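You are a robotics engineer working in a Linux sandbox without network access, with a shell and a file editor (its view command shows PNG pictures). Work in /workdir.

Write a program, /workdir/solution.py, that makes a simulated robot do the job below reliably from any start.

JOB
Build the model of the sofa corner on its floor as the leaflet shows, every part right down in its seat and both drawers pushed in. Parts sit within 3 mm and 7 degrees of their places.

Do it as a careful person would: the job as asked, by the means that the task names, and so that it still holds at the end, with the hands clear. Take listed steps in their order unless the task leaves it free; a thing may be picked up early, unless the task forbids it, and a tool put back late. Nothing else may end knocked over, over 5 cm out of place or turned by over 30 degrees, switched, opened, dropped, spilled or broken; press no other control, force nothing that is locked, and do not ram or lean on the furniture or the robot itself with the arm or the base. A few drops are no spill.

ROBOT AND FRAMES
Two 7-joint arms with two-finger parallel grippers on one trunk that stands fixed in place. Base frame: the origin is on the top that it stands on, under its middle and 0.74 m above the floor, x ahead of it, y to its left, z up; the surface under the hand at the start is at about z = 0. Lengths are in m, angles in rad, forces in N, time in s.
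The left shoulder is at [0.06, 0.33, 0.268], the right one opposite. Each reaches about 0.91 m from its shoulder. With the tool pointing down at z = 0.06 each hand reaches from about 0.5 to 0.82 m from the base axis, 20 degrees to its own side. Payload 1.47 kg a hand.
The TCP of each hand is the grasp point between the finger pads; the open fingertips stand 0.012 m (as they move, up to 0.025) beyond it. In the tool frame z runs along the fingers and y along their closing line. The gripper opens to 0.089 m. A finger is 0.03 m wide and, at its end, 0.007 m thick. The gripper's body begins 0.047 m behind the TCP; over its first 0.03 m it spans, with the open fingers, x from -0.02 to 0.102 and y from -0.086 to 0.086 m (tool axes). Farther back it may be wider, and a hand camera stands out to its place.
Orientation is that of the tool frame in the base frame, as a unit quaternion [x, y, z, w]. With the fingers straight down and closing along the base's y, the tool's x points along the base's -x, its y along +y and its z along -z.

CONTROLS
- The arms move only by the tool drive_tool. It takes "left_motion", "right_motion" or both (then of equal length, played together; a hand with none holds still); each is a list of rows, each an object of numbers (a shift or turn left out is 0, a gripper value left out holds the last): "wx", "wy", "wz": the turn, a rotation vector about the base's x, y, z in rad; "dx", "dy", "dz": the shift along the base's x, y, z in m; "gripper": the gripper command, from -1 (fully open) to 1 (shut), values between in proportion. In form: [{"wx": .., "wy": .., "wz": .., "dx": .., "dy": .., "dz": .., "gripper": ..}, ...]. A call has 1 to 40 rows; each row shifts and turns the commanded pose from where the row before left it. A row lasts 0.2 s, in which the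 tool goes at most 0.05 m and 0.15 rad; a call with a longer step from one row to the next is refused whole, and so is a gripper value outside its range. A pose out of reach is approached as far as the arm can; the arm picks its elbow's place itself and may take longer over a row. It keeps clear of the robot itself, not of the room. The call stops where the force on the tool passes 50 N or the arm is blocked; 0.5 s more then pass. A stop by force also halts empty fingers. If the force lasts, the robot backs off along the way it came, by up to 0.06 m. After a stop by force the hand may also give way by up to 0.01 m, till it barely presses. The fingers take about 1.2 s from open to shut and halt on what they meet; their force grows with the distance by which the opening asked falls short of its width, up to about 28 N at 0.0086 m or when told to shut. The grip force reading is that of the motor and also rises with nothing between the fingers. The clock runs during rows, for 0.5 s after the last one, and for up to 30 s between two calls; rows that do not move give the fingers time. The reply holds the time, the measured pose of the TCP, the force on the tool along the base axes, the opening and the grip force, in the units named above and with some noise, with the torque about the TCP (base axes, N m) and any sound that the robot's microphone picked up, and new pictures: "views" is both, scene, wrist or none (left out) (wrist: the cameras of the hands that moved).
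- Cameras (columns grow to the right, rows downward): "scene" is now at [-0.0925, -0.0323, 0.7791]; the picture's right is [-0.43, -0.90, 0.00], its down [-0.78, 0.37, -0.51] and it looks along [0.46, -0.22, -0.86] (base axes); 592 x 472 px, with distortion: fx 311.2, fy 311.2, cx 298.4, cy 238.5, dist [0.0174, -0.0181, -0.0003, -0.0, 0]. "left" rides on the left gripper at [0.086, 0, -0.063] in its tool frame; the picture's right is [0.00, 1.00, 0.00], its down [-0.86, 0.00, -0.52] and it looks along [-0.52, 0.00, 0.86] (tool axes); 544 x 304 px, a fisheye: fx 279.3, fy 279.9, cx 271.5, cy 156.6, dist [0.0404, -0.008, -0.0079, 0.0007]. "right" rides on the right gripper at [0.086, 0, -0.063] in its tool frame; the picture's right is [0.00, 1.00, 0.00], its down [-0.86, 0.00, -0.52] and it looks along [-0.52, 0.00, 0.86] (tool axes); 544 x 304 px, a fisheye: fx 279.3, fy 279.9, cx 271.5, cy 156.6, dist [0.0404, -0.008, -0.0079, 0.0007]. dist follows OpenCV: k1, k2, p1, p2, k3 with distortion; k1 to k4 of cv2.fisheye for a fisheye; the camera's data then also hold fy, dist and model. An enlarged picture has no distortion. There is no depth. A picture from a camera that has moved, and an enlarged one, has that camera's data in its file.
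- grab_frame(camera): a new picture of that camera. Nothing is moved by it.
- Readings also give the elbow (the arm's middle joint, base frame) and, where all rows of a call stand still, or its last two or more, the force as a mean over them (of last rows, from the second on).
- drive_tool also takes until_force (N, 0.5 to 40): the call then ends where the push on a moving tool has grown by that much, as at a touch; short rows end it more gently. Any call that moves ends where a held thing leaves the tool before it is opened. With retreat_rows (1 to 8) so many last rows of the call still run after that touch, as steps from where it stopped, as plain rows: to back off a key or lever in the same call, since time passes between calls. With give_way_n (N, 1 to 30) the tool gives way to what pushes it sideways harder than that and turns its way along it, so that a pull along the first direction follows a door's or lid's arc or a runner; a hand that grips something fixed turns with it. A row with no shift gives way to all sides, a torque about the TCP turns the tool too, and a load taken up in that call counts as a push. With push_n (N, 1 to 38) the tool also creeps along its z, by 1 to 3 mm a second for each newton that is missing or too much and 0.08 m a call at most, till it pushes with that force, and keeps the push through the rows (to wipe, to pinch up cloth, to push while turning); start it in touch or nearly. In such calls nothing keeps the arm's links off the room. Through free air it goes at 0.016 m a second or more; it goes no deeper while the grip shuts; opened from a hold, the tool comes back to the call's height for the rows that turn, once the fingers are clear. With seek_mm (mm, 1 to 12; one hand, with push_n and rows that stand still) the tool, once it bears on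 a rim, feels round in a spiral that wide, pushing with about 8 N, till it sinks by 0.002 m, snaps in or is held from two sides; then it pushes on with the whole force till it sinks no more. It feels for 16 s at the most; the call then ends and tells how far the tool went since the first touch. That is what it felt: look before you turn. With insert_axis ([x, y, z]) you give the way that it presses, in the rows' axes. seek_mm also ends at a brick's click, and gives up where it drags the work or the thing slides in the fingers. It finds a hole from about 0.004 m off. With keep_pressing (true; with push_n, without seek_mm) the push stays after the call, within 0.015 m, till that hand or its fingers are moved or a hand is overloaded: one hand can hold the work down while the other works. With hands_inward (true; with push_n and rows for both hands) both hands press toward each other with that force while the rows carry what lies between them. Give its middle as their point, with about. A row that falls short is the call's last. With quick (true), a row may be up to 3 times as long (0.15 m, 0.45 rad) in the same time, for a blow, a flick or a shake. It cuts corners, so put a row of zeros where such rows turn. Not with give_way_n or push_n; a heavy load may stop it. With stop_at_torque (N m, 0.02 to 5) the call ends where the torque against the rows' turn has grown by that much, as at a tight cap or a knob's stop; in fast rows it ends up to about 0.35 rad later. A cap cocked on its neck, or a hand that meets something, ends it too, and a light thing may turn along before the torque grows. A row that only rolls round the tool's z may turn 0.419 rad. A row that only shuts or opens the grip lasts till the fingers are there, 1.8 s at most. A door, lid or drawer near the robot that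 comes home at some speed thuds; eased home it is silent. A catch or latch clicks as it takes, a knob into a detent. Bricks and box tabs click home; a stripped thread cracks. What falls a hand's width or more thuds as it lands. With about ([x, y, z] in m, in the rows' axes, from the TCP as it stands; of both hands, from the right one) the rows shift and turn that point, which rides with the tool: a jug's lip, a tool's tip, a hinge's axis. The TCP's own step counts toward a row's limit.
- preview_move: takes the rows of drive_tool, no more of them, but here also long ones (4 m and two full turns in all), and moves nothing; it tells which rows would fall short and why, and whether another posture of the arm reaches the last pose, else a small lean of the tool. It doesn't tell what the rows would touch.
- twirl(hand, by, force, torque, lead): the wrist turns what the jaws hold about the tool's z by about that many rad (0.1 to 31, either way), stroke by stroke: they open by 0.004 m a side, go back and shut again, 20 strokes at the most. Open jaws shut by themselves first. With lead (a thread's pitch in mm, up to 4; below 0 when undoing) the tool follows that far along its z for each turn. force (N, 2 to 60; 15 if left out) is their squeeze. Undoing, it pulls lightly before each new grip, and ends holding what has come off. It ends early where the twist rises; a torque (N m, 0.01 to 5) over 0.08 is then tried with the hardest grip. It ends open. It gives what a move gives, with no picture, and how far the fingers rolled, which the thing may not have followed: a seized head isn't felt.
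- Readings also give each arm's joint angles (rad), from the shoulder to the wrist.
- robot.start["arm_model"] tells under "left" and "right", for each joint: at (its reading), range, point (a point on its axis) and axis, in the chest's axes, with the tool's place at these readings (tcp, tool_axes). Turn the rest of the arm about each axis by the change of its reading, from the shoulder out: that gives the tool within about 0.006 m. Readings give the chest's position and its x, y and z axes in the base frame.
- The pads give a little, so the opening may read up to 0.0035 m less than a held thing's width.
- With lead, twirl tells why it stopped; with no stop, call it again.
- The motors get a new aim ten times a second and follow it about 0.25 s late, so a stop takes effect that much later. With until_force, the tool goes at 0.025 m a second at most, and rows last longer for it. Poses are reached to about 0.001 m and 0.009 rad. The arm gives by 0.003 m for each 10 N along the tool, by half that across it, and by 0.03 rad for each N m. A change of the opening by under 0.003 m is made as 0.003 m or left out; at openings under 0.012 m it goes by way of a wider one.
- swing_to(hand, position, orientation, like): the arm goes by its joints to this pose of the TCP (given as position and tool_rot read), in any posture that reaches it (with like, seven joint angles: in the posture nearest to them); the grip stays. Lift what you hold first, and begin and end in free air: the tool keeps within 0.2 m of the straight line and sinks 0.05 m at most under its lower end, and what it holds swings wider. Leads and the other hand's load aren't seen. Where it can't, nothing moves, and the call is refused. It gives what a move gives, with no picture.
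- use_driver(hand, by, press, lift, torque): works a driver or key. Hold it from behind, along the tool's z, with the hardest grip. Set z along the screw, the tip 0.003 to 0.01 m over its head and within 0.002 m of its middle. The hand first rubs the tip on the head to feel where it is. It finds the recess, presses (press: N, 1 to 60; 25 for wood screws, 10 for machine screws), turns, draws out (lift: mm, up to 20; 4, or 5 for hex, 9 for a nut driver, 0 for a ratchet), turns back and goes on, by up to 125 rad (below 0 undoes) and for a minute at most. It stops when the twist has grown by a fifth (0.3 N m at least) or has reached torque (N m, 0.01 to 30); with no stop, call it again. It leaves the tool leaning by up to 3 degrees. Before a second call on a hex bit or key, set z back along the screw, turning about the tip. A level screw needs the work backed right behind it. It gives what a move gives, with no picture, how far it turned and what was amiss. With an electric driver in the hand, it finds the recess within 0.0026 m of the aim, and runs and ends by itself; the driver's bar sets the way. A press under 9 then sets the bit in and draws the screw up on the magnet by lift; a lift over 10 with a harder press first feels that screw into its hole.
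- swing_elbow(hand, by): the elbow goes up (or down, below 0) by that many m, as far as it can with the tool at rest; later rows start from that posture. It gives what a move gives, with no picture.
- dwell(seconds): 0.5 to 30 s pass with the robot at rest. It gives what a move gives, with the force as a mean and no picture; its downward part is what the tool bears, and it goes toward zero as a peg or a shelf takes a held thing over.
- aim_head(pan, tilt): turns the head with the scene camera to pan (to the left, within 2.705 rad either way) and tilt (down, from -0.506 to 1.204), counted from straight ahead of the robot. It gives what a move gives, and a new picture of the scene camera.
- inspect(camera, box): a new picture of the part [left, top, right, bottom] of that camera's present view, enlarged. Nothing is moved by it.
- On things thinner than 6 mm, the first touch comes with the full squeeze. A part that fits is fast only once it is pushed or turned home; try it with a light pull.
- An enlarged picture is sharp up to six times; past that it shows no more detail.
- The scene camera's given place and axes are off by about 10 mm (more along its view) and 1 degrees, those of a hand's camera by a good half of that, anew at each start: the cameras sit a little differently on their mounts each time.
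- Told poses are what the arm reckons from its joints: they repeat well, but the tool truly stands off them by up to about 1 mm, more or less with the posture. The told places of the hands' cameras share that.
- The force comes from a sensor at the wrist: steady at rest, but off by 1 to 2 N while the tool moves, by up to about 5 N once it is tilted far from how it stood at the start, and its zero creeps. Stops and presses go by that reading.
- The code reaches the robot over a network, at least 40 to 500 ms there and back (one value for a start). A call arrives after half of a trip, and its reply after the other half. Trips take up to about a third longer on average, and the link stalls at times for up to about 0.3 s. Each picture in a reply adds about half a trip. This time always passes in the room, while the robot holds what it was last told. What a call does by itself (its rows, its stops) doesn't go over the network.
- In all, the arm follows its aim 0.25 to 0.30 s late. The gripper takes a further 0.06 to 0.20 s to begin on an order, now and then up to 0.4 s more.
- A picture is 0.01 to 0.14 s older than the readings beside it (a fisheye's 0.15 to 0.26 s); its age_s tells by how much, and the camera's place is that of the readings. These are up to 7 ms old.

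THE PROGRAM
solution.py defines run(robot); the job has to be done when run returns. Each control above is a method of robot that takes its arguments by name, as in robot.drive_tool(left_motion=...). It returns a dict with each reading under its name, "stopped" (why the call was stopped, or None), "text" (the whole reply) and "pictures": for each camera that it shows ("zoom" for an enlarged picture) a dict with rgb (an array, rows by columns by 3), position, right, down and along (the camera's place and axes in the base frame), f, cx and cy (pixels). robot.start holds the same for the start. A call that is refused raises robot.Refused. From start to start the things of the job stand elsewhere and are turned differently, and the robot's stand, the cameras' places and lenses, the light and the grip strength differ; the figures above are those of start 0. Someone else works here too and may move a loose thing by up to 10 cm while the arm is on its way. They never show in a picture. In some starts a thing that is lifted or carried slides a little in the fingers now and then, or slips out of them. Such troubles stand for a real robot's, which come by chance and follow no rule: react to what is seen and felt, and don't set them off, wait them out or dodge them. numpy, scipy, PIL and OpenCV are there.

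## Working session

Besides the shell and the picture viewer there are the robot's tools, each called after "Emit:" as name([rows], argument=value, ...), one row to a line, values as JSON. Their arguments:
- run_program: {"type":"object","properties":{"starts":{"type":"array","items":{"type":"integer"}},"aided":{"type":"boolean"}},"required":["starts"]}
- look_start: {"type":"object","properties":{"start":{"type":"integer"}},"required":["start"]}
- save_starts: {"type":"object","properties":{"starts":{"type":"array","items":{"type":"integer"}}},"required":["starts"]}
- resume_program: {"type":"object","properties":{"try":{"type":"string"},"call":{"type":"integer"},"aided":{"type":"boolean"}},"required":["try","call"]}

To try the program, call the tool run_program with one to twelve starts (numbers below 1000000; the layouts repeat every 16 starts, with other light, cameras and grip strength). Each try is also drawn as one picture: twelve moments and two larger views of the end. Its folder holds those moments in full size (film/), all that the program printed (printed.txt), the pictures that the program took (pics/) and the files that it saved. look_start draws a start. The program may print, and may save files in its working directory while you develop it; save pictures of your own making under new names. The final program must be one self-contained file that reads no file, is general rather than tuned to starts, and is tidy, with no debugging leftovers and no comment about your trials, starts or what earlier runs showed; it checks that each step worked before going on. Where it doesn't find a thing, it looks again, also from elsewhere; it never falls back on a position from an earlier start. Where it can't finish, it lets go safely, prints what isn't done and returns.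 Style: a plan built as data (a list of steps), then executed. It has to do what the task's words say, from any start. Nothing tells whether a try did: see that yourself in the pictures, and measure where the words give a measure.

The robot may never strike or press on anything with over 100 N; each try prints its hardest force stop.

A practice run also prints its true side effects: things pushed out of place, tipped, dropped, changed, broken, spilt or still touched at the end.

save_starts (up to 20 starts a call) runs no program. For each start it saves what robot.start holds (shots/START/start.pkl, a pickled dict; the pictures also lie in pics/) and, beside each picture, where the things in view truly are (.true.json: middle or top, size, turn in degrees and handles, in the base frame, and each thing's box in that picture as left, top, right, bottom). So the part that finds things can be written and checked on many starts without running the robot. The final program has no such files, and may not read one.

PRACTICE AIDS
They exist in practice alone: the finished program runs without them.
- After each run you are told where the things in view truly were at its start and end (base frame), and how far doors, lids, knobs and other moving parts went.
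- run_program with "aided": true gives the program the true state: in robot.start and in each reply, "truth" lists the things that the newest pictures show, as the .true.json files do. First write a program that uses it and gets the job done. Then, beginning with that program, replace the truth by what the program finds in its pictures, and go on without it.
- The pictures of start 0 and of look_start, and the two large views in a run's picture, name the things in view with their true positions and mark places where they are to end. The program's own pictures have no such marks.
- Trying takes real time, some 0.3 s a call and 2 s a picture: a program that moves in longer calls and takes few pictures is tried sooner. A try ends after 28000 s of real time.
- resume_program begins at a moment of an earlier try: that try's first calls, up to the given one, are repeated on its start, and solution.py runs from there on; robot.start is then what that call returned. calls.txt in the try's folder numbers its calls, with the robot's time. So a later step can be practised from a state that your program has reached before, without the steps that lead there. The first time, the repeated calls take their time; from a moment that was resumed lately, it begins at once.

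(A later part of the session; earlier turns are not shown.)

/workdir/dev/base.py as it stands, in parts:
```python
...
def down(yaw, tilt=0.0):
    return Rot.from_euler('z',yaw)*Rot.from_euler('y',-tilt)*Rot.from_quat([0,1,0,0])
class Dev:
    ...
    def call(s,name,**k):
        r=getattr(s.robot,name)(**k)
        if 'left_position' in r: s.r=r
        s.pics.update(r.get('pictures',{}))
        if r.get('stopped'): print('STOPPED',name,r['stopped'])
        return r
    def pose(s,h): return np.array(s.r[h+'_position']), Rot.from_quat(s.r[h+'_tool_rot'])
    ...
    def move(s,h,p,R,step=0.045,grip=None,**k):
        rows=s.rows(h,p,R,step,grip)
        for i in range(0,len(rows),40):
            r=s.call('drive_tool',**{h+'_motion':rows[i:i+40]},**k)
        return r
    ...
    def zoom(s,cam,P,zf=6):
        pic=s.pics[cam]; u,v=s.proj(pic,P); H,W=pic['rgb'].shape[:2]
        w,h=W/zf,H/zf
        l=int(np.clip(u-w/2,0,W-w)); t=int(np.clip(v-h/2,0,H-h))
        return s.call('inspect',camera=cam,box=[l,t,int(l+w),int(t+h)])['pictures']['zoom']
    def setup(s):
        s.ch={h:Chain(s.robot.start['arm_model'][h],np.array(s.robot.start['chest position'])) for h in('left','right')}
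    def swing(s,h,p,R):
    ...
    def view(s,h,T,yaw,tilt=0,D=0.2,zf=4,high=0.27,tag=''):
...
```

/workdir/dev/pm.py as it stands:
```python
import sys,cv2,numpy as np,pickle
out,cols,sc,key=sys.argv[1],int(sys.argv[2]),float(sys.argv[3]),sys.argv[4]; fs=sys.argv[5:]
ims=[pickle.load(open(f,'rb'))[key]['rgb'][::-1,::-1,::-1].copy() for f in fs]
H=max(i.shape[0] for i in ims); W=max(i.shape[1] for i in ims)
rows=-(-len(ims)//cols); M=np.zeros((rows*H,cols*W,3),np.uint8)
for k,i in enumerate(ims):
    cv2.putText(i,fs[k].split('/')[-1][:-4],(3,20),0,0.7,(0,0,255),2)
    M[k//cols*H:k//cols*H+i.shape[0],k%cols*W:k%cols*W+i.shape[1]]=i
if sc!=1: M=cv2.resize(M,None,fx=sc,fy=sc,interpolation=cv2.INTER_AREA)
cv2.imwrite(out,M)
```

View /workdir/pics/m.png

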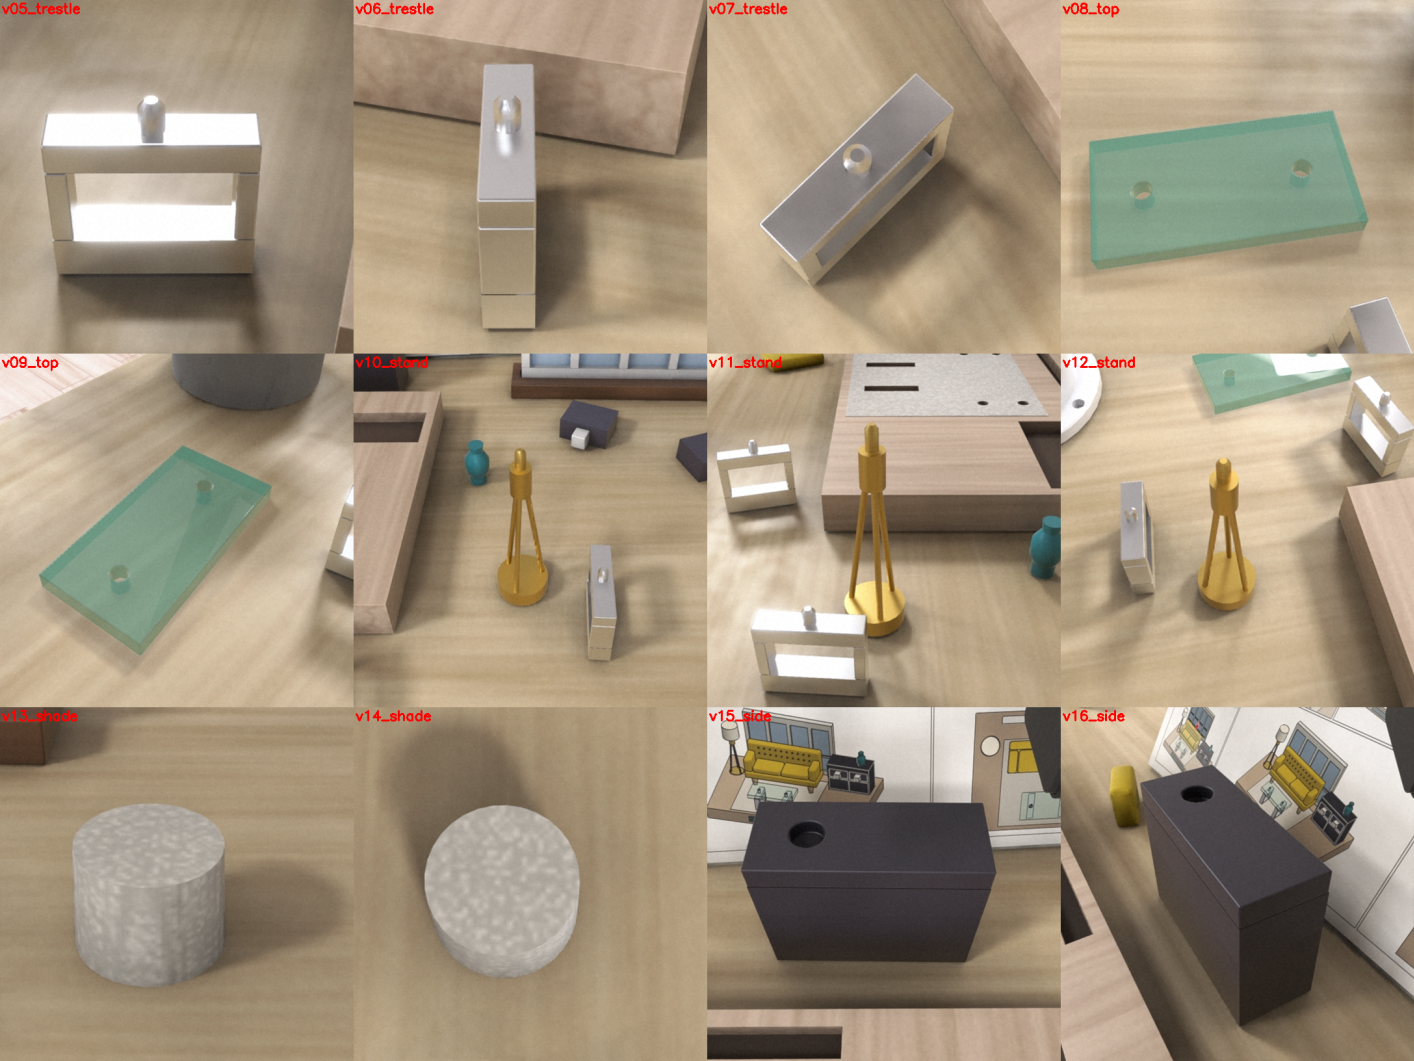

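View /workdir/pics/m2.png

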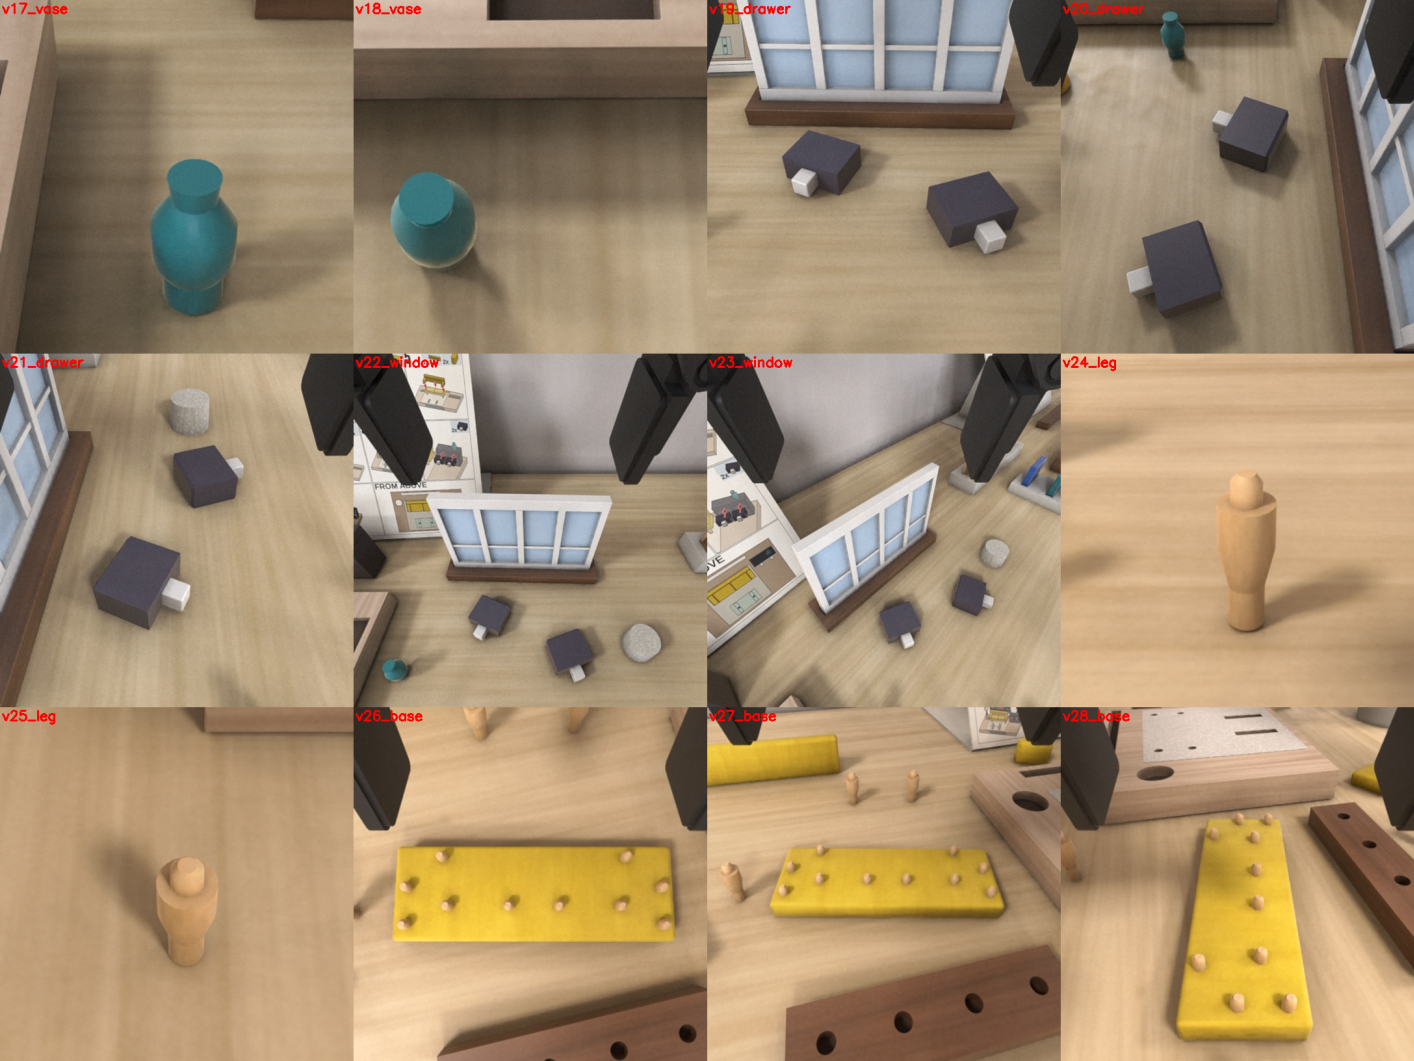

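```bash
cd /workdir; R=runs/007_start4; python3 dev/pm.py pics/m.png 4 0.65 zoom $R/v29* $R/v3[0-7]* $R/v0[124]*
```

```text
(no output)
```

View /workdir/pics/m.png

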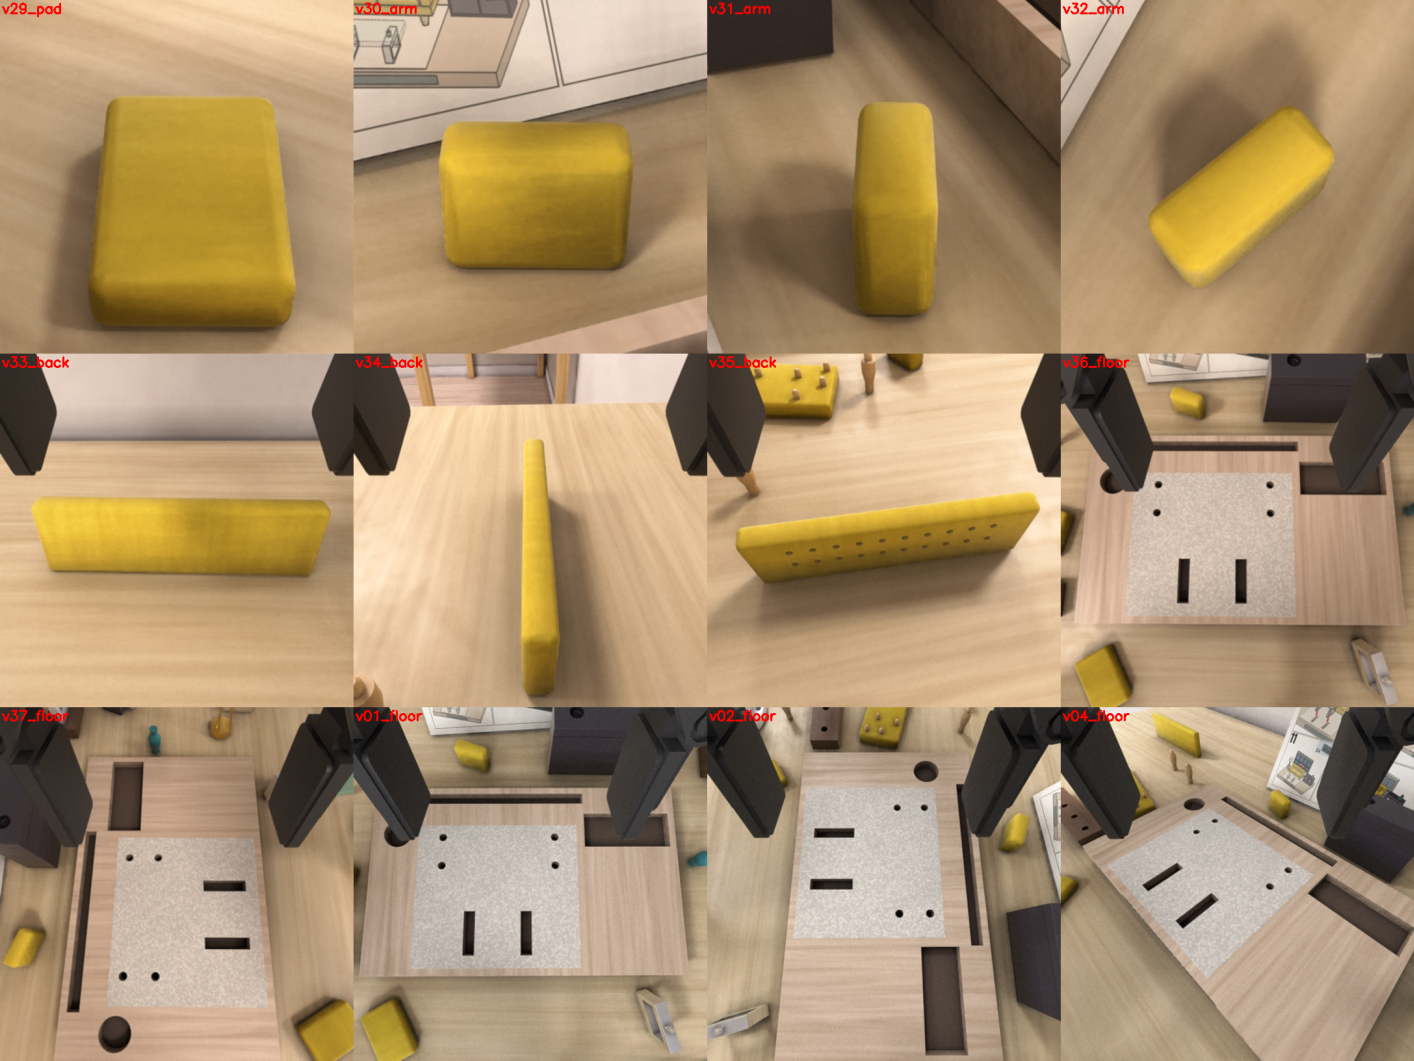

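```bash
cd /workdir && cat > dev/vis.py <<'EOF'
import numpy as np, cv2
from scipy.spatial import ConvexHull
from scipy.spatial.transform import Rotation as Rot
MM=1e-3
def frame(p=(0,0,0),R=None):
    T=np.eye(4); T[:3,3]=p
    if R is not None: T[:3,:3]=R
    return T
def turn(v): return Rot.from_rotvec(v).as_matrix()
def flat(x,y,z=0.0,yaw=0.0): return frame((x,y,z),turn((0,0,yaw)))
def twist(v): return frame(v[:3],turn(v[3:]))
def apply(T,P): return np.asarray(P)@T[:3,:3].T+T[:3,3]
inv=np.linalg.inv
def unit(v): return v/np.maximum(np.linalg.norm(v,axis=-1,keepdims=True),1e-12)
class View:
    def __init__(s,pic,fix=np.eye(4)):
        s.rgb=pic['rgb']; s.pic=pic
        s.told=frame(pic['position'],Rot.from_matrix(np.array([pic['right'],pic['down'],pic['along']]).T).as_matrix())
        s.T=s.told@fix; s.f=np.array([pic['f'],pic.get('fy',pic['f'])]); s.c=np.array([pic['cx'],pic['cy']])
        s.model=pic.get('model'); s.k=pic.get('dist'); s._lab=None
    @property
    def eye(s): return s.T[:3,3]
    def project(s,P):
        c=(np.asarray(P)-s.eye)@s.T[:3,:3]; xy,z=c[...,:2],c[...,2:]
        if s.model=='fisheye':
            r=np.maximum(np.linalg.norm(xy,axis=-1,keepdims=True),1e-9); t=np.arctan2(r,z); t2=np.minimum(t*t,1.7)
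            n=xy/r*t*(1+t2*(s.k[0]+t2*(s.k[1]+t2*(s.k[2]+t2*s.k[3]))))
        else:
            n=xy/np.maximum(z,1e-4)
            if s.model=='radial':
                r2=np.minimum((n*n).sum(-1,keepdims=True),2); n=n*(1+r2*(s.k[0]+r2*s.k[1]))
        return n*s.f+s.c
    def sample(s,img,uv):
        uv=uv.astype(np.float32)
        return cv2.remap(img,uv[...,0],uv[...,1],cv2.INTER_LINEAR,borderMode=cv2.BORDER_REPLICATE)
    def inside(s,uv,m=0):
        h,w=s.rgb.shape[:2]; return (uv[...,0]>m)&(uv[...,0]<w-1-m)&(uv[...,1]>m)&(uv[...,1]<h-1-m)
    def ortho(s,T,x0,x1,y0,y1,res):
        X,Y=np.meshgrid(np.arange(x0,x1,res),np.arange(y1,y0,-res))
        uv=s.project(apply(T,np.dstack([X,Y,0*X]))); return s.sample(s.rgb,uv)*s.inside(uv)[...,None]
EOF
cat > dev/t1.py <<'EOF'
import sys; sys.path.insert(0,'dev')
from vis import *; import pickle,glob
v=View(pickle.load(open('runs/007_start4/v01_floor.pkl','rb'))['zoom'])
im=v.ortho(flat(0.3,0.05,0.025,-np.pi/2),-0.2,0.2,-0.15,0.15,0.0004).astype(np.uint8)[...,::-1].copy()
for k in range(0,1000,50):
    cv2.line(im,(k,0),(k,750),(255,0,0),1); cv2.putText(im,str(int(k*0.4-200)),(k+2,10),0,0.35,(0,0,255))
    cv2.line(im,(0,k),(1000,k),(255,0,0),1); cv2.putText(im,str(int(150-k*0.4)),(2,k-2),0,0.35,(0,0,255))
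cv2.imwrite('pics/m.png',im)
EOF
python3 dev/t1.py
```

```text
(no output)
```

View /workdir/pics/m.png

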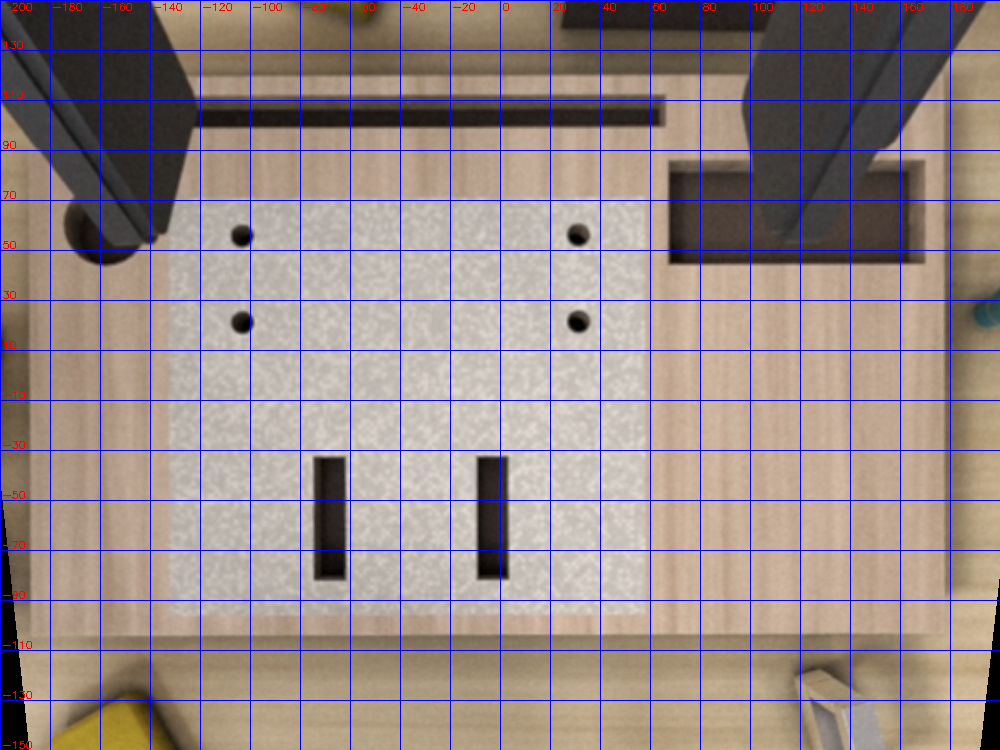

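```bash
mkdir -p /workdir/src && cd /workdir && cat > src/a_geometry.py <<'EOF'
import itertools
from dataclasses import dataclass, field

import cv2
import numpy as np
from scipy.spatial import ConvexHull
from scipy.spatial.transform import Rotation

MM = 1e-3
DEG = np.pi / 180
UP = np.array([0.0, 0.0, 1.0])
inv = np.linalg.inv
norm = np.linalg.norm


# ---------------------------------------------------------------------------
# Frames: 4 x 4 matrices
# ---------------------------------------------------------------------------

def frame(position=(0, 0, 0), turn=(0, 0, 0)):
    """A frame from its origin and a rotation vector or matrix."""
    T = np.eye(4)
    T[:3, 3] = position
    T[:3, :3] = turn if np.ndim(turn) == 2 else Rotation.from_rotvec(turn).as_matrix()
    return T


def upright(x, y, z=0.0, yaw=0.0):
    return frame((x, y, z), (0, 0, yaw))


def twist(v):
    return frame(v[:3], v[3:])


def turn_of(T):
    return Rotation.from_matrix(T[:3, :3]).as_rotvec()


def yaw_of(T):
    return np.arctan2(T[1, 0] - T[0, 1], T[0, 0] + T[1, 1])


def apply(T, points):
    return np.asarray(points) @ T[:3, :3].T + T[:3, 3]


def shifted(T, step):
    return frame(step) @ T


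def unit(v):
    return v / np.maximum(norm(v, axis=-1, keepdims=True), 1e-12)


def dot(a, b):
    return (a * b).sum(-1)


def wrap(angle):
    return (angle + np.pi) % (2 * np.pi) - np.pi


# ---------------------------------------------------------------------------
# Shapes: convex solids and outlines on their faces (sizes in mm)
# ---------------------------------------------------------------------------

OUTLINE, CREASE, HOLE = range(3)


class Solid:
    """A convex body with its faces and edges."""

    def __init__(self, points, creases=True):
        points = np.asarray(points, float) * MM
        hull = ConvexHull(points)
        normals = hull.equations[:, :3]
        one, two = np.repeat(np.arange(len(normals)), 3), hull.neighbors.ravel()
        bend = dot(normals[one], normals[two])
        keep = (one < two) & (bend < 1 - 1e-8)
        self.corners = points[hull.vertices]
        self.planes = np.unique(hull.equations.round(7), axis=0)
        self.edges = np.stack([points[hull.simplices[:, [1, 2, 0]].ravel()],
                               points[hull.simplices[:, [2, 0, 1]].ravel()],
                               normals[one], normals[two]], 1)[keep]
        self.sharp = (bend < 0.5)[keep] & creases

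    def blocks(self, eye, ends):
        """Which of the lines from the eye to these points pass through the body."""
        height = self.planes[:, :3] @ eye + self.planes[:, 3]
        rate = (ends - eye) @ self.planes[:, :3].T
        at = -height / np.where(np.abs(rate) < 1e-12, 1e-12, rate)
        enter = np.where(rate < 0, at, 0).max(1)
        return np.maximum(enter, 0) < np.minimum(np.where(rate >= 0, at, 1).min(1), 1)


def box(x, y, z, rounded=0.0, creases=True):
    """A box over the ranges x, y and z."""
    low, high = np.array([x, y, z], float).T
    corners = np.array(list(itertools.product(*zip(low + rounded, high - rounded))))
    if not rounded:
        return Solid(corners, creases)
    octant = unit(np.array([v for v in itertools.product(range(4), repeat=3) if sum(v) == 3], float))
    signs = np.sign(corners - (low + high) / 2)
    return Solid((corners[:, None] + rounded * signs[:, None] * octant).reshape(-1, 3), False)


def circle(x, y, z, radius, sides=32):
    angles = np.arange(sides) * 2 * np.pi / sides
    return np.c_[x + radius * np.cos(angles), y + radius * np.sin(angles), np.full(sides, z)]


def rectangle(x, y, z, width, depth):
    return [(x + i * width / 2, y + j * depth / 2, z) for i, j in ((-1, -1), (1, -1), (1, 1), (-1, 1))]


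def turned(profile, x=0.0, y=0.0, sides=32, creases=False):
    """A convex body of revolution from (height, radius) pairs."""
    return Solid(np.vstack([circle(x, y, z, r, sides) for z, r in profile]), creases)


def span(size, middle=0.0):
    return middle - size / 2, middle + size / 2


class Shape:
    """Solids, and dark holes in their faces (corners counter-clockwise, seen from outside)."""

    def __init__(self, solids, holes=(), outlined=True):
        self.solids = solids
        edges = [s.edges for s in solids if outlined]
        kinds = [np.where(s.sharp, CREASE, OUTLINE) for s in solids if outlined]
        for hole in holes:
            ring = np.asarray(hole, float) * MM
            normal = np.tile(unit(np.cross(ring[1] - ring[0], ring[2] - ring[1])), (len(ring), 1))
            edges.append(np.stack([ring, np.roll(ring, -1, 0), normal, normal], 1))
            kinds.append(np.full(len(ring), HOLE))
        self.edges, self.kinds = np.concatenate(edges), np.concatenate(kinds)
        self.corners = np.vstack([s.corners for s in solids])
        self.low, self.high = self.corners.min(0), self.corners.max(0)
        self.middle = (self.low + self.high) / 2
        self.radius = norm(self.corners - self.middle, axis=1).max()

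    def blocks(self, eye, ends):
        hit = np.zeros(len(ends), bool)
        along = unit(ends - eye)
        near = norm(np.cross(self.middle - eye, along), axis=1) < self.radius
        if near.any():
            for solid in self.solids:
                hit[near] |= solid.blocks(eye, ends[near])
        return hit

    def contour(self, eye, step):
        """Points on the edges that the eye sees, with outward direction, share of length and kind."""
        a, b, one, two = self.edges.transpose(1, 0, 2)
        sight = unit(eye - a)
        faces = np.array([dot(sight, one), dot(sight, two)])
        rim = (faces[0] > 0) != (faces[1] > 0)
        seen = rim | ((faces.min(0) > 0.12) & (self.kinds != OUTLINE))
        across = np.cross(b - a, sight)[seen]
        kind = np.where(rim, OUTLINE, self.kinds)[seen]
        away = np.where(faces[0, :, None] > 0, two - one, one - two)[seen]
        outward = unit(across) * np.where((kind == HOLE) | (dot(across, away) > 0), 1, -1)[:, None]
        length = norm(across, axis=1) / step
        count = np.maximum(1, np.round(length)).astype(int)
        index = np.repeat(np.arange(len(count)), count)
        part = (np.arange(len(index)) - np.repeat(np.cumsum(count) - count, count) + 0.5) / count[index]
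        points = a[seen][index] + part[:, None] * (b - a)[seen][index]
        outward, kind, share = outward[index], kind[index], (length / count)[index]
        ray = unit(points - eye)
        probe = points + np.where(kind[:, None] == OUTLINE, 0.3 * MM * outward + 4 * MM * ray, -0.6 * MM * ray)
        keep = share > 0.04
        keep[keep] = ~self.blocks(eye, probe[keep])
        return points[keep], outward[keep], share[keep], kind[keep]
EOF
cat > src/c_view.py <<'EOF'


# ---------------------------------------------------------------------------
# Pictures, and the fit of shapes to their edges
# ---------------------------------------------------------------------------

class View:
    """A picture with its camera; fix is the camera's true frame in its told one."""

    def __init__(self, picture, fix=np.eye(4), cover=()):
        self.rgb = picture.get("rgb")
        self.size = np.array(self.rgb.shape[1::-1])
        axes = np.array([picture["right"], picture["down"], picture["along"]]).T
        self.told = frame(picture["position"], Rotation.from_matrix(axes).as_matrix())
        self.T = self.told @ fix
        self.focal = np.array([picture["f"], picture.get("fy", picture["f"])])
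        self.centre = np.array([picture["cx"], picture["cy"]])
        self.lens, self.dist = picture.get("model"), picture.get("dist")
        self.cover = list(cover)
        self._tones = None

    @property
    def eye(self):
        return self.T[:3, 3]

    def pixel(self, local):
        """Pixels of points given in the camera's frame."""
        side, depth = local[..., :2], local[..., 2:]
        if self.lens == "fisheye":
            off = np.maximum(norm(side, axis=-1, keepdims=True), 1e-9)
            angle = np.arctan2(off, depth)
            plane = side / off * angle * np.polyval([*self.dist[3::-1], 1], np.minimum(angle ** 2, 1.7))
        else:
            plane = side / np.maximum(depth, 1e-4)
            if self.lens:
                plane = plane * np.polyval([*self.dist[1::-1], 1], np.minimum(dot(plane, plane), 2))[..., None]
        return plane * self.focal + self.centre

    def project(self, points):
        return self.pixel(apply(inv(self.T), points))

    def holds(self, pixels, margin=0):
        return ((pixels > margin) & (pixels < self.size - 1 - margin)).all(-1)

    def covered(self, points, cover=()):
        """Which points lie behind the fingers or other known things."""
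        hit = np.zeros(len(points), bool)
        for shape, T in [*self.cover, *cover]:
            hit |= shape.blocks(apply(inv(T), self.eye), apply(inv(T), points))
        return hit

    @property
    def tones(self):
        """Per pixel the logarithm of the brightness, the redness and the yellowness."""
        if self._tones is None:
            r, g, b = np.log(cv2.GaussianBlur(self.rgb.astype(np.float32), (0, 0), 0.9) + 24).transpose(2, 0, 1)
            self._tones = np.dstack([(r + 2 * g + b) / 4, r - g, (r + g) / 2 - b])
        return self._tones


def sample(image, pixels):
    pixels = np.atleast_3d(pixels).astype(np.float32) if pixels.ndim == 3 else pixels[None].astype(np.float32)
    return cv2.remap(image, pixels[..., 0], pixels[..., 1], cv2.INTER_LINEAR, borderMode=cv2.BORDER_REPLICATE)


class Edges:
    """The contour of a shape in one view, with the picture's edge strength across it."""

    def __init__(self, view, shape, local, reach, gain, cover=(), count=220):
        eye = inv(local)[:3, 3]
        self.view = view
        self.scale = view.focal[0] / norm(apply(local, shape.middle))
        step = max(3 / self.scale, min(shape.radius * 9 / count, 9 / self.scale))
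        points, outward, share, kind = shape.contour(eye, step)
        pixels = view.pixel(apply(local, points))
        keep = view.holds(pixels, 3)
        ray = unit(points - eye)
        for side in (-1, 1):
            probes = points + side * 0.7 * MM * outward - 1.5 * MM * ray
            keep[keep] = ~view.covered(apply(view.T @ local, probes[keep]), cover)
        self.seen = share[keep].sum() / max(share.sum(), 1e-9)
        self.points, self.share, self.kind, self.pixels = points[keep], share[keep], kind[keep], pixels[keep]
        tangent = np.cross(outward, ray)[keep]
        along = unit(view.pixel(apply(local, self.points + 1e-4 * tangent)) - self.pixels)
        self.normal = along[:, ::-1] * (1, -1)
        out = view.pixel(apply(local, self.points + 1e-4 * outward[keep])) - self.pixels
        self.normal *= np.sign(dot(self.normal, out))[:, None]
        half = int(reach * self.scale) + 4
        self.offsets = np.arange(-half, half + 1.0)
        self.strength = np.zeros((len(self.points), len(self.offsets)))
        if len(self.points):
            line = self.pixels[:, None] + self.offsets[:, None] * self.normal[:, None]
            tones = sum(sample(view.tones, line + k * along[:, None]) for k in (-2.0, 0.0, 2.0)) / 3
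            slope = np.gradient(tones, axis=1)
            self.strength = norm(slope * gain, axis=2)
            self.strength[self.kind == HOLE] = np.maximum(slope[self.kind == HOLE, :, 0], 0)

    def moved(self, local):
        """How far the points go along their normals (pixels) with the shape at another place."""
        return dot(self.view.pixel(apply(local, self.points)) - self.pixels, self.normal)

    def peaks(self, width):
        """Per point the best edge near the contour: its offset and how distinct it is (0 to 1)."""
        s = self.strength
        crest = (s[:, 1:-1] >= s[:, :-2]) & (s[:, 1:-1] > s[:, 2:])
        merit = crest * distinct(s[:, 1:-1]) * np.exp(-0.5 * (self.offsets[1:-1] / width) ** 2)
        rows, best = np.arange(len(s)), merit.argmax(1) + 1
        left, top, right = s[rows, best - 1], s[rows, best], s[rows, best + 1]
        fine = 0.5 * (right - left) / np.maximum(2 * top - left - right, 1e-9)
        return self.offsets[best] + np.clip(fine, -0.5, 0.5), distinct(top) * (merit.max(1) > 0)

    def ridge(self, blur):
        """The edge strength less its surroundings, smoothed by so many pixels."""
        s = distinct(self.strength).astype(np.float32)
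        wide = [cv2.GaussianBlur(s, (2 * int(3 * w) + 1, 1), w, borderType=cv2.BORDER_REPLICATE)
                for w in (blur, 3 * blur + 3)]
        return wide[0] - 0.7 * wide[1]


def distinct(strength):
    return strength ** 2 / (strength ** 2 + 0.016 ** 2)


@dataclass
class Fit:
    x: np.ndarray
    match: float            # share of the contour that lies on an edge of the picture
    seen: float             # share of the contour that is in view
    spread: np.ndarray      # standard error of x


def fit(views, shape, place, x, slack, gain=(1, 2, 2), cover=(), search=None, widths=(1.2, 0.7, 0.4, 0.3, 0.3)):
    """Find the numbers x for which the shape at place(view, x), in the camera's frame, lies on the edges.

    slack tells how far each number may be off, search gives a grid of steps to try first.
    """
    x, slack = np.array(x, float), np.array(slack, float)
    prior = x.copy()

    def linear(reach):
        edges = [Edges(v, shape, place(v, x), reach, gain, cover) for v in views]
        edges = [e for e in edges if len(e.points) > 5]
        rates = [np.stack([e.moved(place(e.view, x + 1e-4 * d)) for d in np.eye(len(x))], 1) / 1e-4 for e in edges]
        return edges, rates

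    if search is not None:
        steps, reach, blur = search
        merit = -0.002 * ((steps / slack) ** 2).sum(1)
        edges, rates = linear(reach)
        for e, rate in zip(edges, rates):
            at = np.clip(np.round(steps @ rate.T - e.offsets[0]), 0, len(e.offsets) - 1).astype(int)
            values = e.ridge(max(1.0, blur * e.scale))[np.arange(len(rate)), at]
            merit += values @ e.share / e.share.sum() / len(edges)
        x += steps[merit.argmax()]
    result = Fit(x, 0.0, 0.0, slack)
    for width in widths:
        edges, rates = linear(3 * width * MM)
        if not edges:
            return Fit(x, 0.0, 0.0, slack)
        soft = np.concatenate([np.full(len(e.points), max(width * MM * e.scale, 1.0)) for e in edges])
        found = [e.peaks(max(width * MM * e.scale, 1.0)) for e in edges]
        offset, clear = (np.concatenate(c) for c in zip(*found))
        share, rate = np.concatenate([e.share for e in edges]), np.vstack(rates)
        step = np.zeros(len(x))
        for _ in range(4):
            weight = 0.3 * share * clear / (1 + ((offset - rate @ step) / (0.7 * soft)) ** 2) ** 2
            hold = (rate.T * weight) @ rate + np.diag(slack ** -2.0)
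            step = np.linalg.solve(hold, (rate.T * weight) @ offset + (prior - x) / slack ** 2)
        x = x + step
        on = clear * (np.abs(offset - rate @ step) < 0.5 + soft)
        result = Fit(x, on @ share / share.sum(), max(e.seen for e in edges), np.sqrt(np.diag(inv(hold))))
    return result


def grid(*axes):
    """All steps for a search, from (range either way, spacing) for each number."""
    ticks = [np.arange(-round(r / s), round(r / s) + 1) * s for r, s in axes]
    return np.stack(np.meshgrid(*ticks, indexing="ij"), -1).reshape(-1, len(axes))
EOF
cat > dev/lib.py <<'EOF'
import glob,pickle,json,sys,time
for _f in sorted(glob.glob('/workdir/src/*.py')): exec(compile(open(_f).read(),_f,'exec'))
np.set_printoptions(precision=2,suppress=True,linewidth=170)
def overlay(view,items,scale=1,img=None,crop=None):
    im=(view.rgb[...,::-1] if img is None else img).copy()
    if scale!=1: im=cv2.resize(im,None,fx=scale,fy=scale,interpolation=cv2.INTER_CUBIC)
    for shape,T in items:
        e=Edges(view,shape,inv(view.T)@T,0.001,(1,2,2))
        for p,k in zip(e.pixels,e.kind):
            q=np.round((p+0.5)*scale-0.5).astype(int); cv2.circle(im,tuple(map(int,q)),1 if scale>1 else 0,[(0,0,255),(255,0,0),(0,255,0)][k],-1)
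    if crop is not None:
        px=(view.project(apply(items[0][1],items[0][0].corners))*scale); lo=np.maximum(px.min(0)-crop,0).astype(int); hi=(px.max(0)+crop).astype(int)
        im=im[lo[1]:hi[1],lo[0]:hi[0]]
    return im
def sheet(ims,cols,out='pics/m.png',cell=None,rot=True,labels=None):
    ims=[np.ascontiguousarray(i[::-1,::-1] if rot else i) for i in ims]
    if cell: ims=[cv2.resize(i,None,fx=cell/max(i.shape[:2]),fy=cell/max(i.shape[:2]),interpolation=cv2.INTER_AREA if cell<max(i.shape[:2]) else cv2.INTER_CUBIC) for i in ims]
    H=max(i.shape[0] for i in ims); W=max(i.shape[1] for i in ims); M=np.zeros((-(-len(ims)//cols)*H,cols*W,3),np.uint8)
    for k,i in enumerate(ims):
        if labels: cv2.putText(i,str(labels[k]),(3,14),0,0.45,(0,0,255),1)
        M[k//cols*H:k//cols*H+i.shape[0],k%cols*W:k%cols*W+i.shape[1]]=i
    cv2.imwrite(out,M)
EOF
cat > dev/t2.py <<'EOF'
exec(open('/workdir/dev/lib.py').read())
from scipy.spatial import cKDTree
from scipy.optimize import least_squares
D={f.split('/')[-1][:3]:pickle.load(open(f,'rb')) for f in sorted(glob.glob('runs/007_start4/v*.pkl'))}
FING=Shape([Solid([(x,s*y,z) for x,z in((-17,-50),(17,-50),(-17,-8),(17,-8),(-9,14),(9,14)) for y in(42,54 if z>0 else 66)]) for s in(-1,1)]+[box((-25,25),(s*40,s*90)[::s],(-60,-25)) for s in (-1,1)])
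def tool(d): return frame(d['p'],Rotation.from_quat(d['q']).as_matrix())
def floor(p):
    h,a,b,r,tx,ty,tw,td,wy,ww,wd,sx,sy,sw,sd,lx,ly,lr=p
    return Shape([box((-152,213),(-143,81.5),(0,h))],[circle(i*a,j*b,h,r,16) for i in(-1,1) for j in(-1,1)]+[rectangle(i*tx,ty,h,tw,td) for i in(-1,1)]+[rectangle(0,wy,h,ww,wd),rectangle(sx,sy,h,sw,sd),circle(lx,ly,h,lr)],outlined=False)
p0=np.array([25,67,17.3,4.5,32.5,-95.7,13,49,67,201,13,154.5,26.8,101,41,-122,21.5,16.5])
keys=['v01','v02','v03','v04','v36','v37','v38','v39']
vs={k:View(D[k]['zoom'],cover=[(FING,tool(D[k]))]) for k in keys}
F0=upright(0.3387,0.086,0,-np.pi/2); S=floor(p0); meas={}
loc={}
for k,v in vs.items():
    f=fit([v],S,lambda v,x: inv(v.T)@F0@upright(x[0],x[1],0,x[2]),[0,0,0],[.01,.01,.03],search=(grid((.012,.001),(.012,.001),(.03,.01)),.02,.001),widths=(2,1.2))
    T=F0@upright(*f.x[:2],0,f.x[2])
    g=fit([v],S,lambda v,x: inv(v.T)@T@twist(x),np.zeros(6),[.01,.01,.01,.03,.03,.03],widths=(1.5,1.2,.8,.6,.5,.4))
    loc[k]=inv(v.T)@T@twist(g.x); print(k,f.x*1e3,round(f.match,2),g.x*1e3,round(g.match,2),g.seen)
def measure(v,S,L,w=0.5):
    e=Edges(v,S,L,0.002,(1,2,2)); o,c=e.peaks(max(1.2,w*MM*e.scale)); ok=(c>0.3)&(np.abs(o)<3*max(1.2,w*MM*e.scale))
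    return (e.pixels+o[:,None]*e.normal)[ok],np.sqrt(e.share*c)[ok]
def dist(v,S,L,px):
    P,O,sh,k=S.contour(inv(L)[:3,3],0.0004); q=v.pixel(apply(L,P)); ray=unit(P-inv(L)[:3,3])
    al=unit(v.pixel(apply(L,P+1e-4*np.cross(O,ray)))-q); n=al[:,::-1]*(1,-1); n*=np.sign(dot(n,v.pixel(apply(L,P+1e-4*O))-q))[:,None]
    i=cKDTree(q).query(px)[1]; return dot(px-q[i],n[i])
if __name__=='__main__':
  x=np.r_[p0,np.zeros(3+12)]
  def L(k,x): 
    c=x[21:27] if D[k]['hand']=='right' else x[27:33]
    return inv(vs[k].told@twist(c*MM))@F0@upright(x[18]*MM,x[19]*MM,0,x[20]*MM)
  for it in range(3):
    meas={k:measure(vs[k],floor(x[:18]),loc[k] if it==0 else L(k,x)) for k in keys}
    def res(x):
        S=floor(x[:18]); return np.concatenate([dist(vs[k],S,L(k,x),meas[k][0])*meas[k][1] for k in keys]+[x[21:]*0.05])
    if it==0:
        P=np.array(rectangle(0,0,25,200,200))*MM
        x[18:]=least_squares(lambda y:np.concatenate([(apply(L(k,np.r_[p0,y]),P)-apply(loc[k],P)).ravel()*1e3 for k in keys]+[y[3:]*0.02]),x[18:]).x
    r=least_squares(res,x,loss='soft_l1',f_scale=0.5,diff_step=None,x_scale=1,jac=lambda x:np.stack([(res(x+0.02*d)-res(x-0.02*d))/0.04 for d in np.eye(len(x))],1),max_nfev=4); x=r.x
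    print(x[:18],x[18:21],x[21:27],x[27:],np.median(np.abs(r.fun)))
  pickle.dump(x,open('dev/floorfit.pkl','wb'))
  sheet([overlay(vs[k],[(floor(x[:18]),vs[k].T@L(k,x)),(FING,tool(D[k]))]) for k in ('v01','v03','v37','v39')],2)
EOF
time python3 dev/t2.py
```

```text
v01 [ 0.2   0.17 -2.27] 0.97 [ 0.01 -0.06  0.17 -3.4  -2.55 -1.29] 0.89 0.85784626503177
v02 [ 6.16 -2.77 -1.95] 0.96 [ 0.14 -0.15  0.58 -4.31 -2.09 -0.92] 0.91 0.9478139323326956
v03 [10.07  2.49 -0.88] 0.87 [-0.3   0.07 -0.34 -2.42 -6.7   0.8 ] 0.74 1.0
v04 [ 1.32 -0.76 -0.97] 0.99 [ 0.22 -0.02  0.06 -3.68 -3.31 -3.  ] 0.96 0.9936859966194858
v36 [10.17 -1.89 -4.9 ] 0.93 [ 0.24 -0.1   0.22 -3.21 -3.11 -1.11] 0.78 0.8818332879915916
v37 [-0.22 -1.1  -5.63] 0.95 [  0.23   0.38  -1.31 -12.47  -4.73  -2.96] 0.85 1.0
v38 [ 0.07  6.9  -5.72] 0.96 [-0.04  0.23 -0.62 -2.16 -2.79 -0.29] 0.77 1.0
v39 [ 5.95 -2.67 -3.53] 0.94 [ 0.73  1.85 -1.81 -5.87 -3.53 -5.4 ] 0.97 1.0
[  28.95   66.92   17.17    2.93   32.33  -94.85   10.69   48.05   66.33  201.18   11.41  152.79   26.45  101.75   39.9  -121.31   22.06   15.8 ] [ 6.16  1.92 -7.3 ] [-4.13  1.07 -2.07 -0.87 -3.3   6.78] [2.24 5.72 0.67 1.29 4.31 2.05] 0.47749775747723944
[  30.21   66.54   17.14    3.32   32.13  -94.32   10.96   47.62   66.34  200.21   12.15  152.7    25.96  101.44   40.25 -120.73   22.13   15.95] [ 5.9  1.9 -3.2] [-4.98  1.87 -2.52 -0.91  0.05  3.79] [ 1.98  6.25 -0.46  1.91  5.76  1.08] 0.2662816899024133
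[  30.77   67.18   17.32    3.57   32.57  -95.43   11.71   47.98   66.97  203.71   12.1   154.75   26.25  102.2    40.58 -121.75   22.36   16.13] [4.91 2.31 4.01] [-6.01  2.81 -6.17  0.78  3.58 -1.15] [ 1.79  6.12 -4.04  0.93  7.51 -5.41] 0.2051543454051044
real	0m10.908s
user	0m11.578s
sys	0m0.267s
```

View /workdir/pics/m.png

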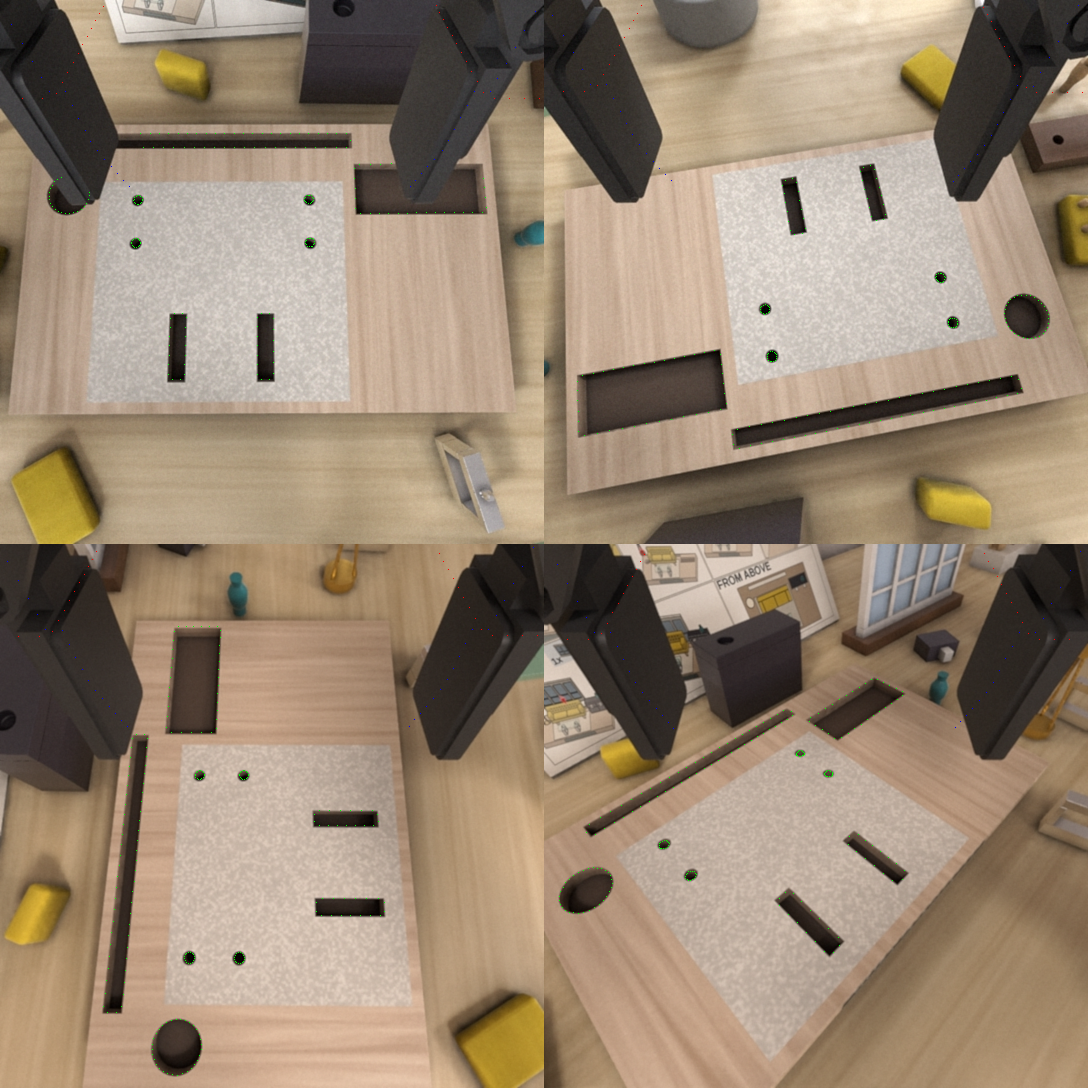

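```bash
cd /workdir && python3 - <<'EOF'
s=open('src/c_view.py').read()
old=s[s.index("    @property\n    def tones"):s.index("def sample")]
new='''    @property
    def smooth(self):
        if self._smooth is None:
            self._smooth = cv2.GaussianBlur(self.rgb.astype(np.float32), (0, 0), 0.8)
        return self._smooth


'''
s=s.replace(old,new).replace("self._tones = None","self._smooth = None")
old=s[s.index("            tones = sum("):s.index("    def moved")]
new='''            colour = sum(sample(view.smooth, line + k * along[:, None]) for k in (-2.0, 0.0, 2.0)) / 3 + 12
            slope = np.gradient(colour, axis=1) / norm(colour.mean(1) + 12, axis=1)[:, None, None]
            shade = dot(slope, unit(colour))
            tint = norm(slope - shade[..., None] * unit(colour), axis=2)
            self.strength = np.hypot(gain[0] * shade, gain[1] * tint)
            self.strength[self.kind == HOLE] = np.maximum(shade[self.kind == HOLE], 0)

'''
s=s.replace(old,new).replace("gain=(1, 2, 2)","gain=(1, 4)")
open('src/c_view.py','w').write(s)
EOF
sed -i 's/(1,2,2)/(1,4)/g' dev/lib.py dev/t2.py
cat dev/kin.py dev/base.py > solution.py; cat >> solution.py <<'EOF'
def run(robot):
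    d=Dev(robot); d.setup(); r=np.radians
    def touch(h,x,y,z0,g,yaw=0):
        d.move(h,[x,y,0.12],down(yaw)); d.call('drive_tool',**{h+'_motion':[dict(gripper=g)]})
        d.move(h,[x,y,z0],down(yaw))
        o=d.call('drive_tool',**{h+'_motion':[dict(dz=-0.001)]*30},until_force=2)
        o2=d.call('dwell',seconds=0.5)
        print(h,g,o2[h+'_finger_gap'],o2[h+'_position'],o2[h+'_ft_force'],o['time_s'])
        d.move(h,[x,y,0.12],down(yaw))
    d.move('right',[0.40,-0.40,0.35],down(0.3))
    for g in (-1,-0.6,-0.2,0.2,0.6,1): touch('left',0.42,0.56,0.03,g)
    d.move('left',[0.42,0.56,0.25],down(0)); d.move('left',[0.28,0.09,0.25],down(0))
    touch('left',0.28,0.09,0.065,1); touch('left',0.25,-0.05,0.065,1); touch('left',0.14,0.05,0.035,1)
    def save(h,tag,T=None,zf=3):
        o=d.call('drive_tool',**{h+'_motion':[{}]},views='wrist')
        p,R=d.pose(h); 
        for i,t in enumerate(T):
            z=d.zoom(h,t,zf); d.n+=1
            pickle.dump(dict(hand=h,full=o['pictures'][h],zoom=z,p=o[h+'_position'],q=o[h+'_tool_rot'],r={k:v for k,v in o.items() if k!='pictures'}),open(f'w{d.n:02d}_{tag}.pkl','wb'))
    for h,pos in (('left',[0.45,0.55,0.15]),('right',[0.45,-0.5,0.25])):
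        d.move(h,np.r_[d.pose(h)[0][:2],0.3],down(0)); d.move(h,[pos[0],pos[1],0.3],down(0)); d.move(h,pos,down(0,0.3))
        for g in (-1,-0.5,0,0.5,1):
            d.call('drive_tool',**{h+'_motion':[dict(gripper=g)]})
            p,R=d.pose(h); w=d.r[h+'_finger_gap']/2
            save(h,'fing',[p+R.apply([0,s*w,0.0]) for s in((-1,1) if g<0.4 else (0,))],3)
        d.call('drive_tool',**{h+'_motion':[dict(gripper=-1)]})
        d.move(h,[pos[0],pos[1],0.3],down(0))
    for T,yaw,tilt in [([0.34,0.09,0.03],0,-0.2),([0.34,0.09,0.03],r(90),-0.1),([0.30,0.0,0.03],r(180),-0.1),([0.25,0.09,0.03],r(45),0.3),([0.25,0.09,0.03],r(135),-0.4),([0.36,0.0,0.03],r(20),0.3)]:
        d.view('right',T,yaw,tilt,0.2,2,tag='floor')
    d.move('right',[0.36,-0.40,0.35],d.pose('right')[1])
    for T,yaw,tilt in [([0.34,0.09,0.03],0,-0.2),([0.34,0.09,0.03],r(-90),-0.1),([0.30,0.0,0.03],r(-180),-0.1),([0.25,0.09,0.03],r(-45),0.3),([0.25,0.09,0.03],r(-135),-0.4),([0.36,0.0,0.03],r(-20),0.3)]:
        d.view('left',T,yaw,tilt,0.2,2,tag='floor')
    d.move('left',[0.33,0.2,0.3],d.pose('left')[1])
    for yaw in (0,r(-90)):
        d.swing('left',[0.33,0.15,0.3],down(yaw))
        if yaw==0: d.swing('right',[0.33,-0.12,0.40],down(r(90),0.8))
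        for g in (-1,1):
            d.call('drive_tool',left_motion=[dict(gripper=g)])
            save('right','grip',[[0.33,0.15,0.37]],1.6)
EOF
```

```text
(no output)
```

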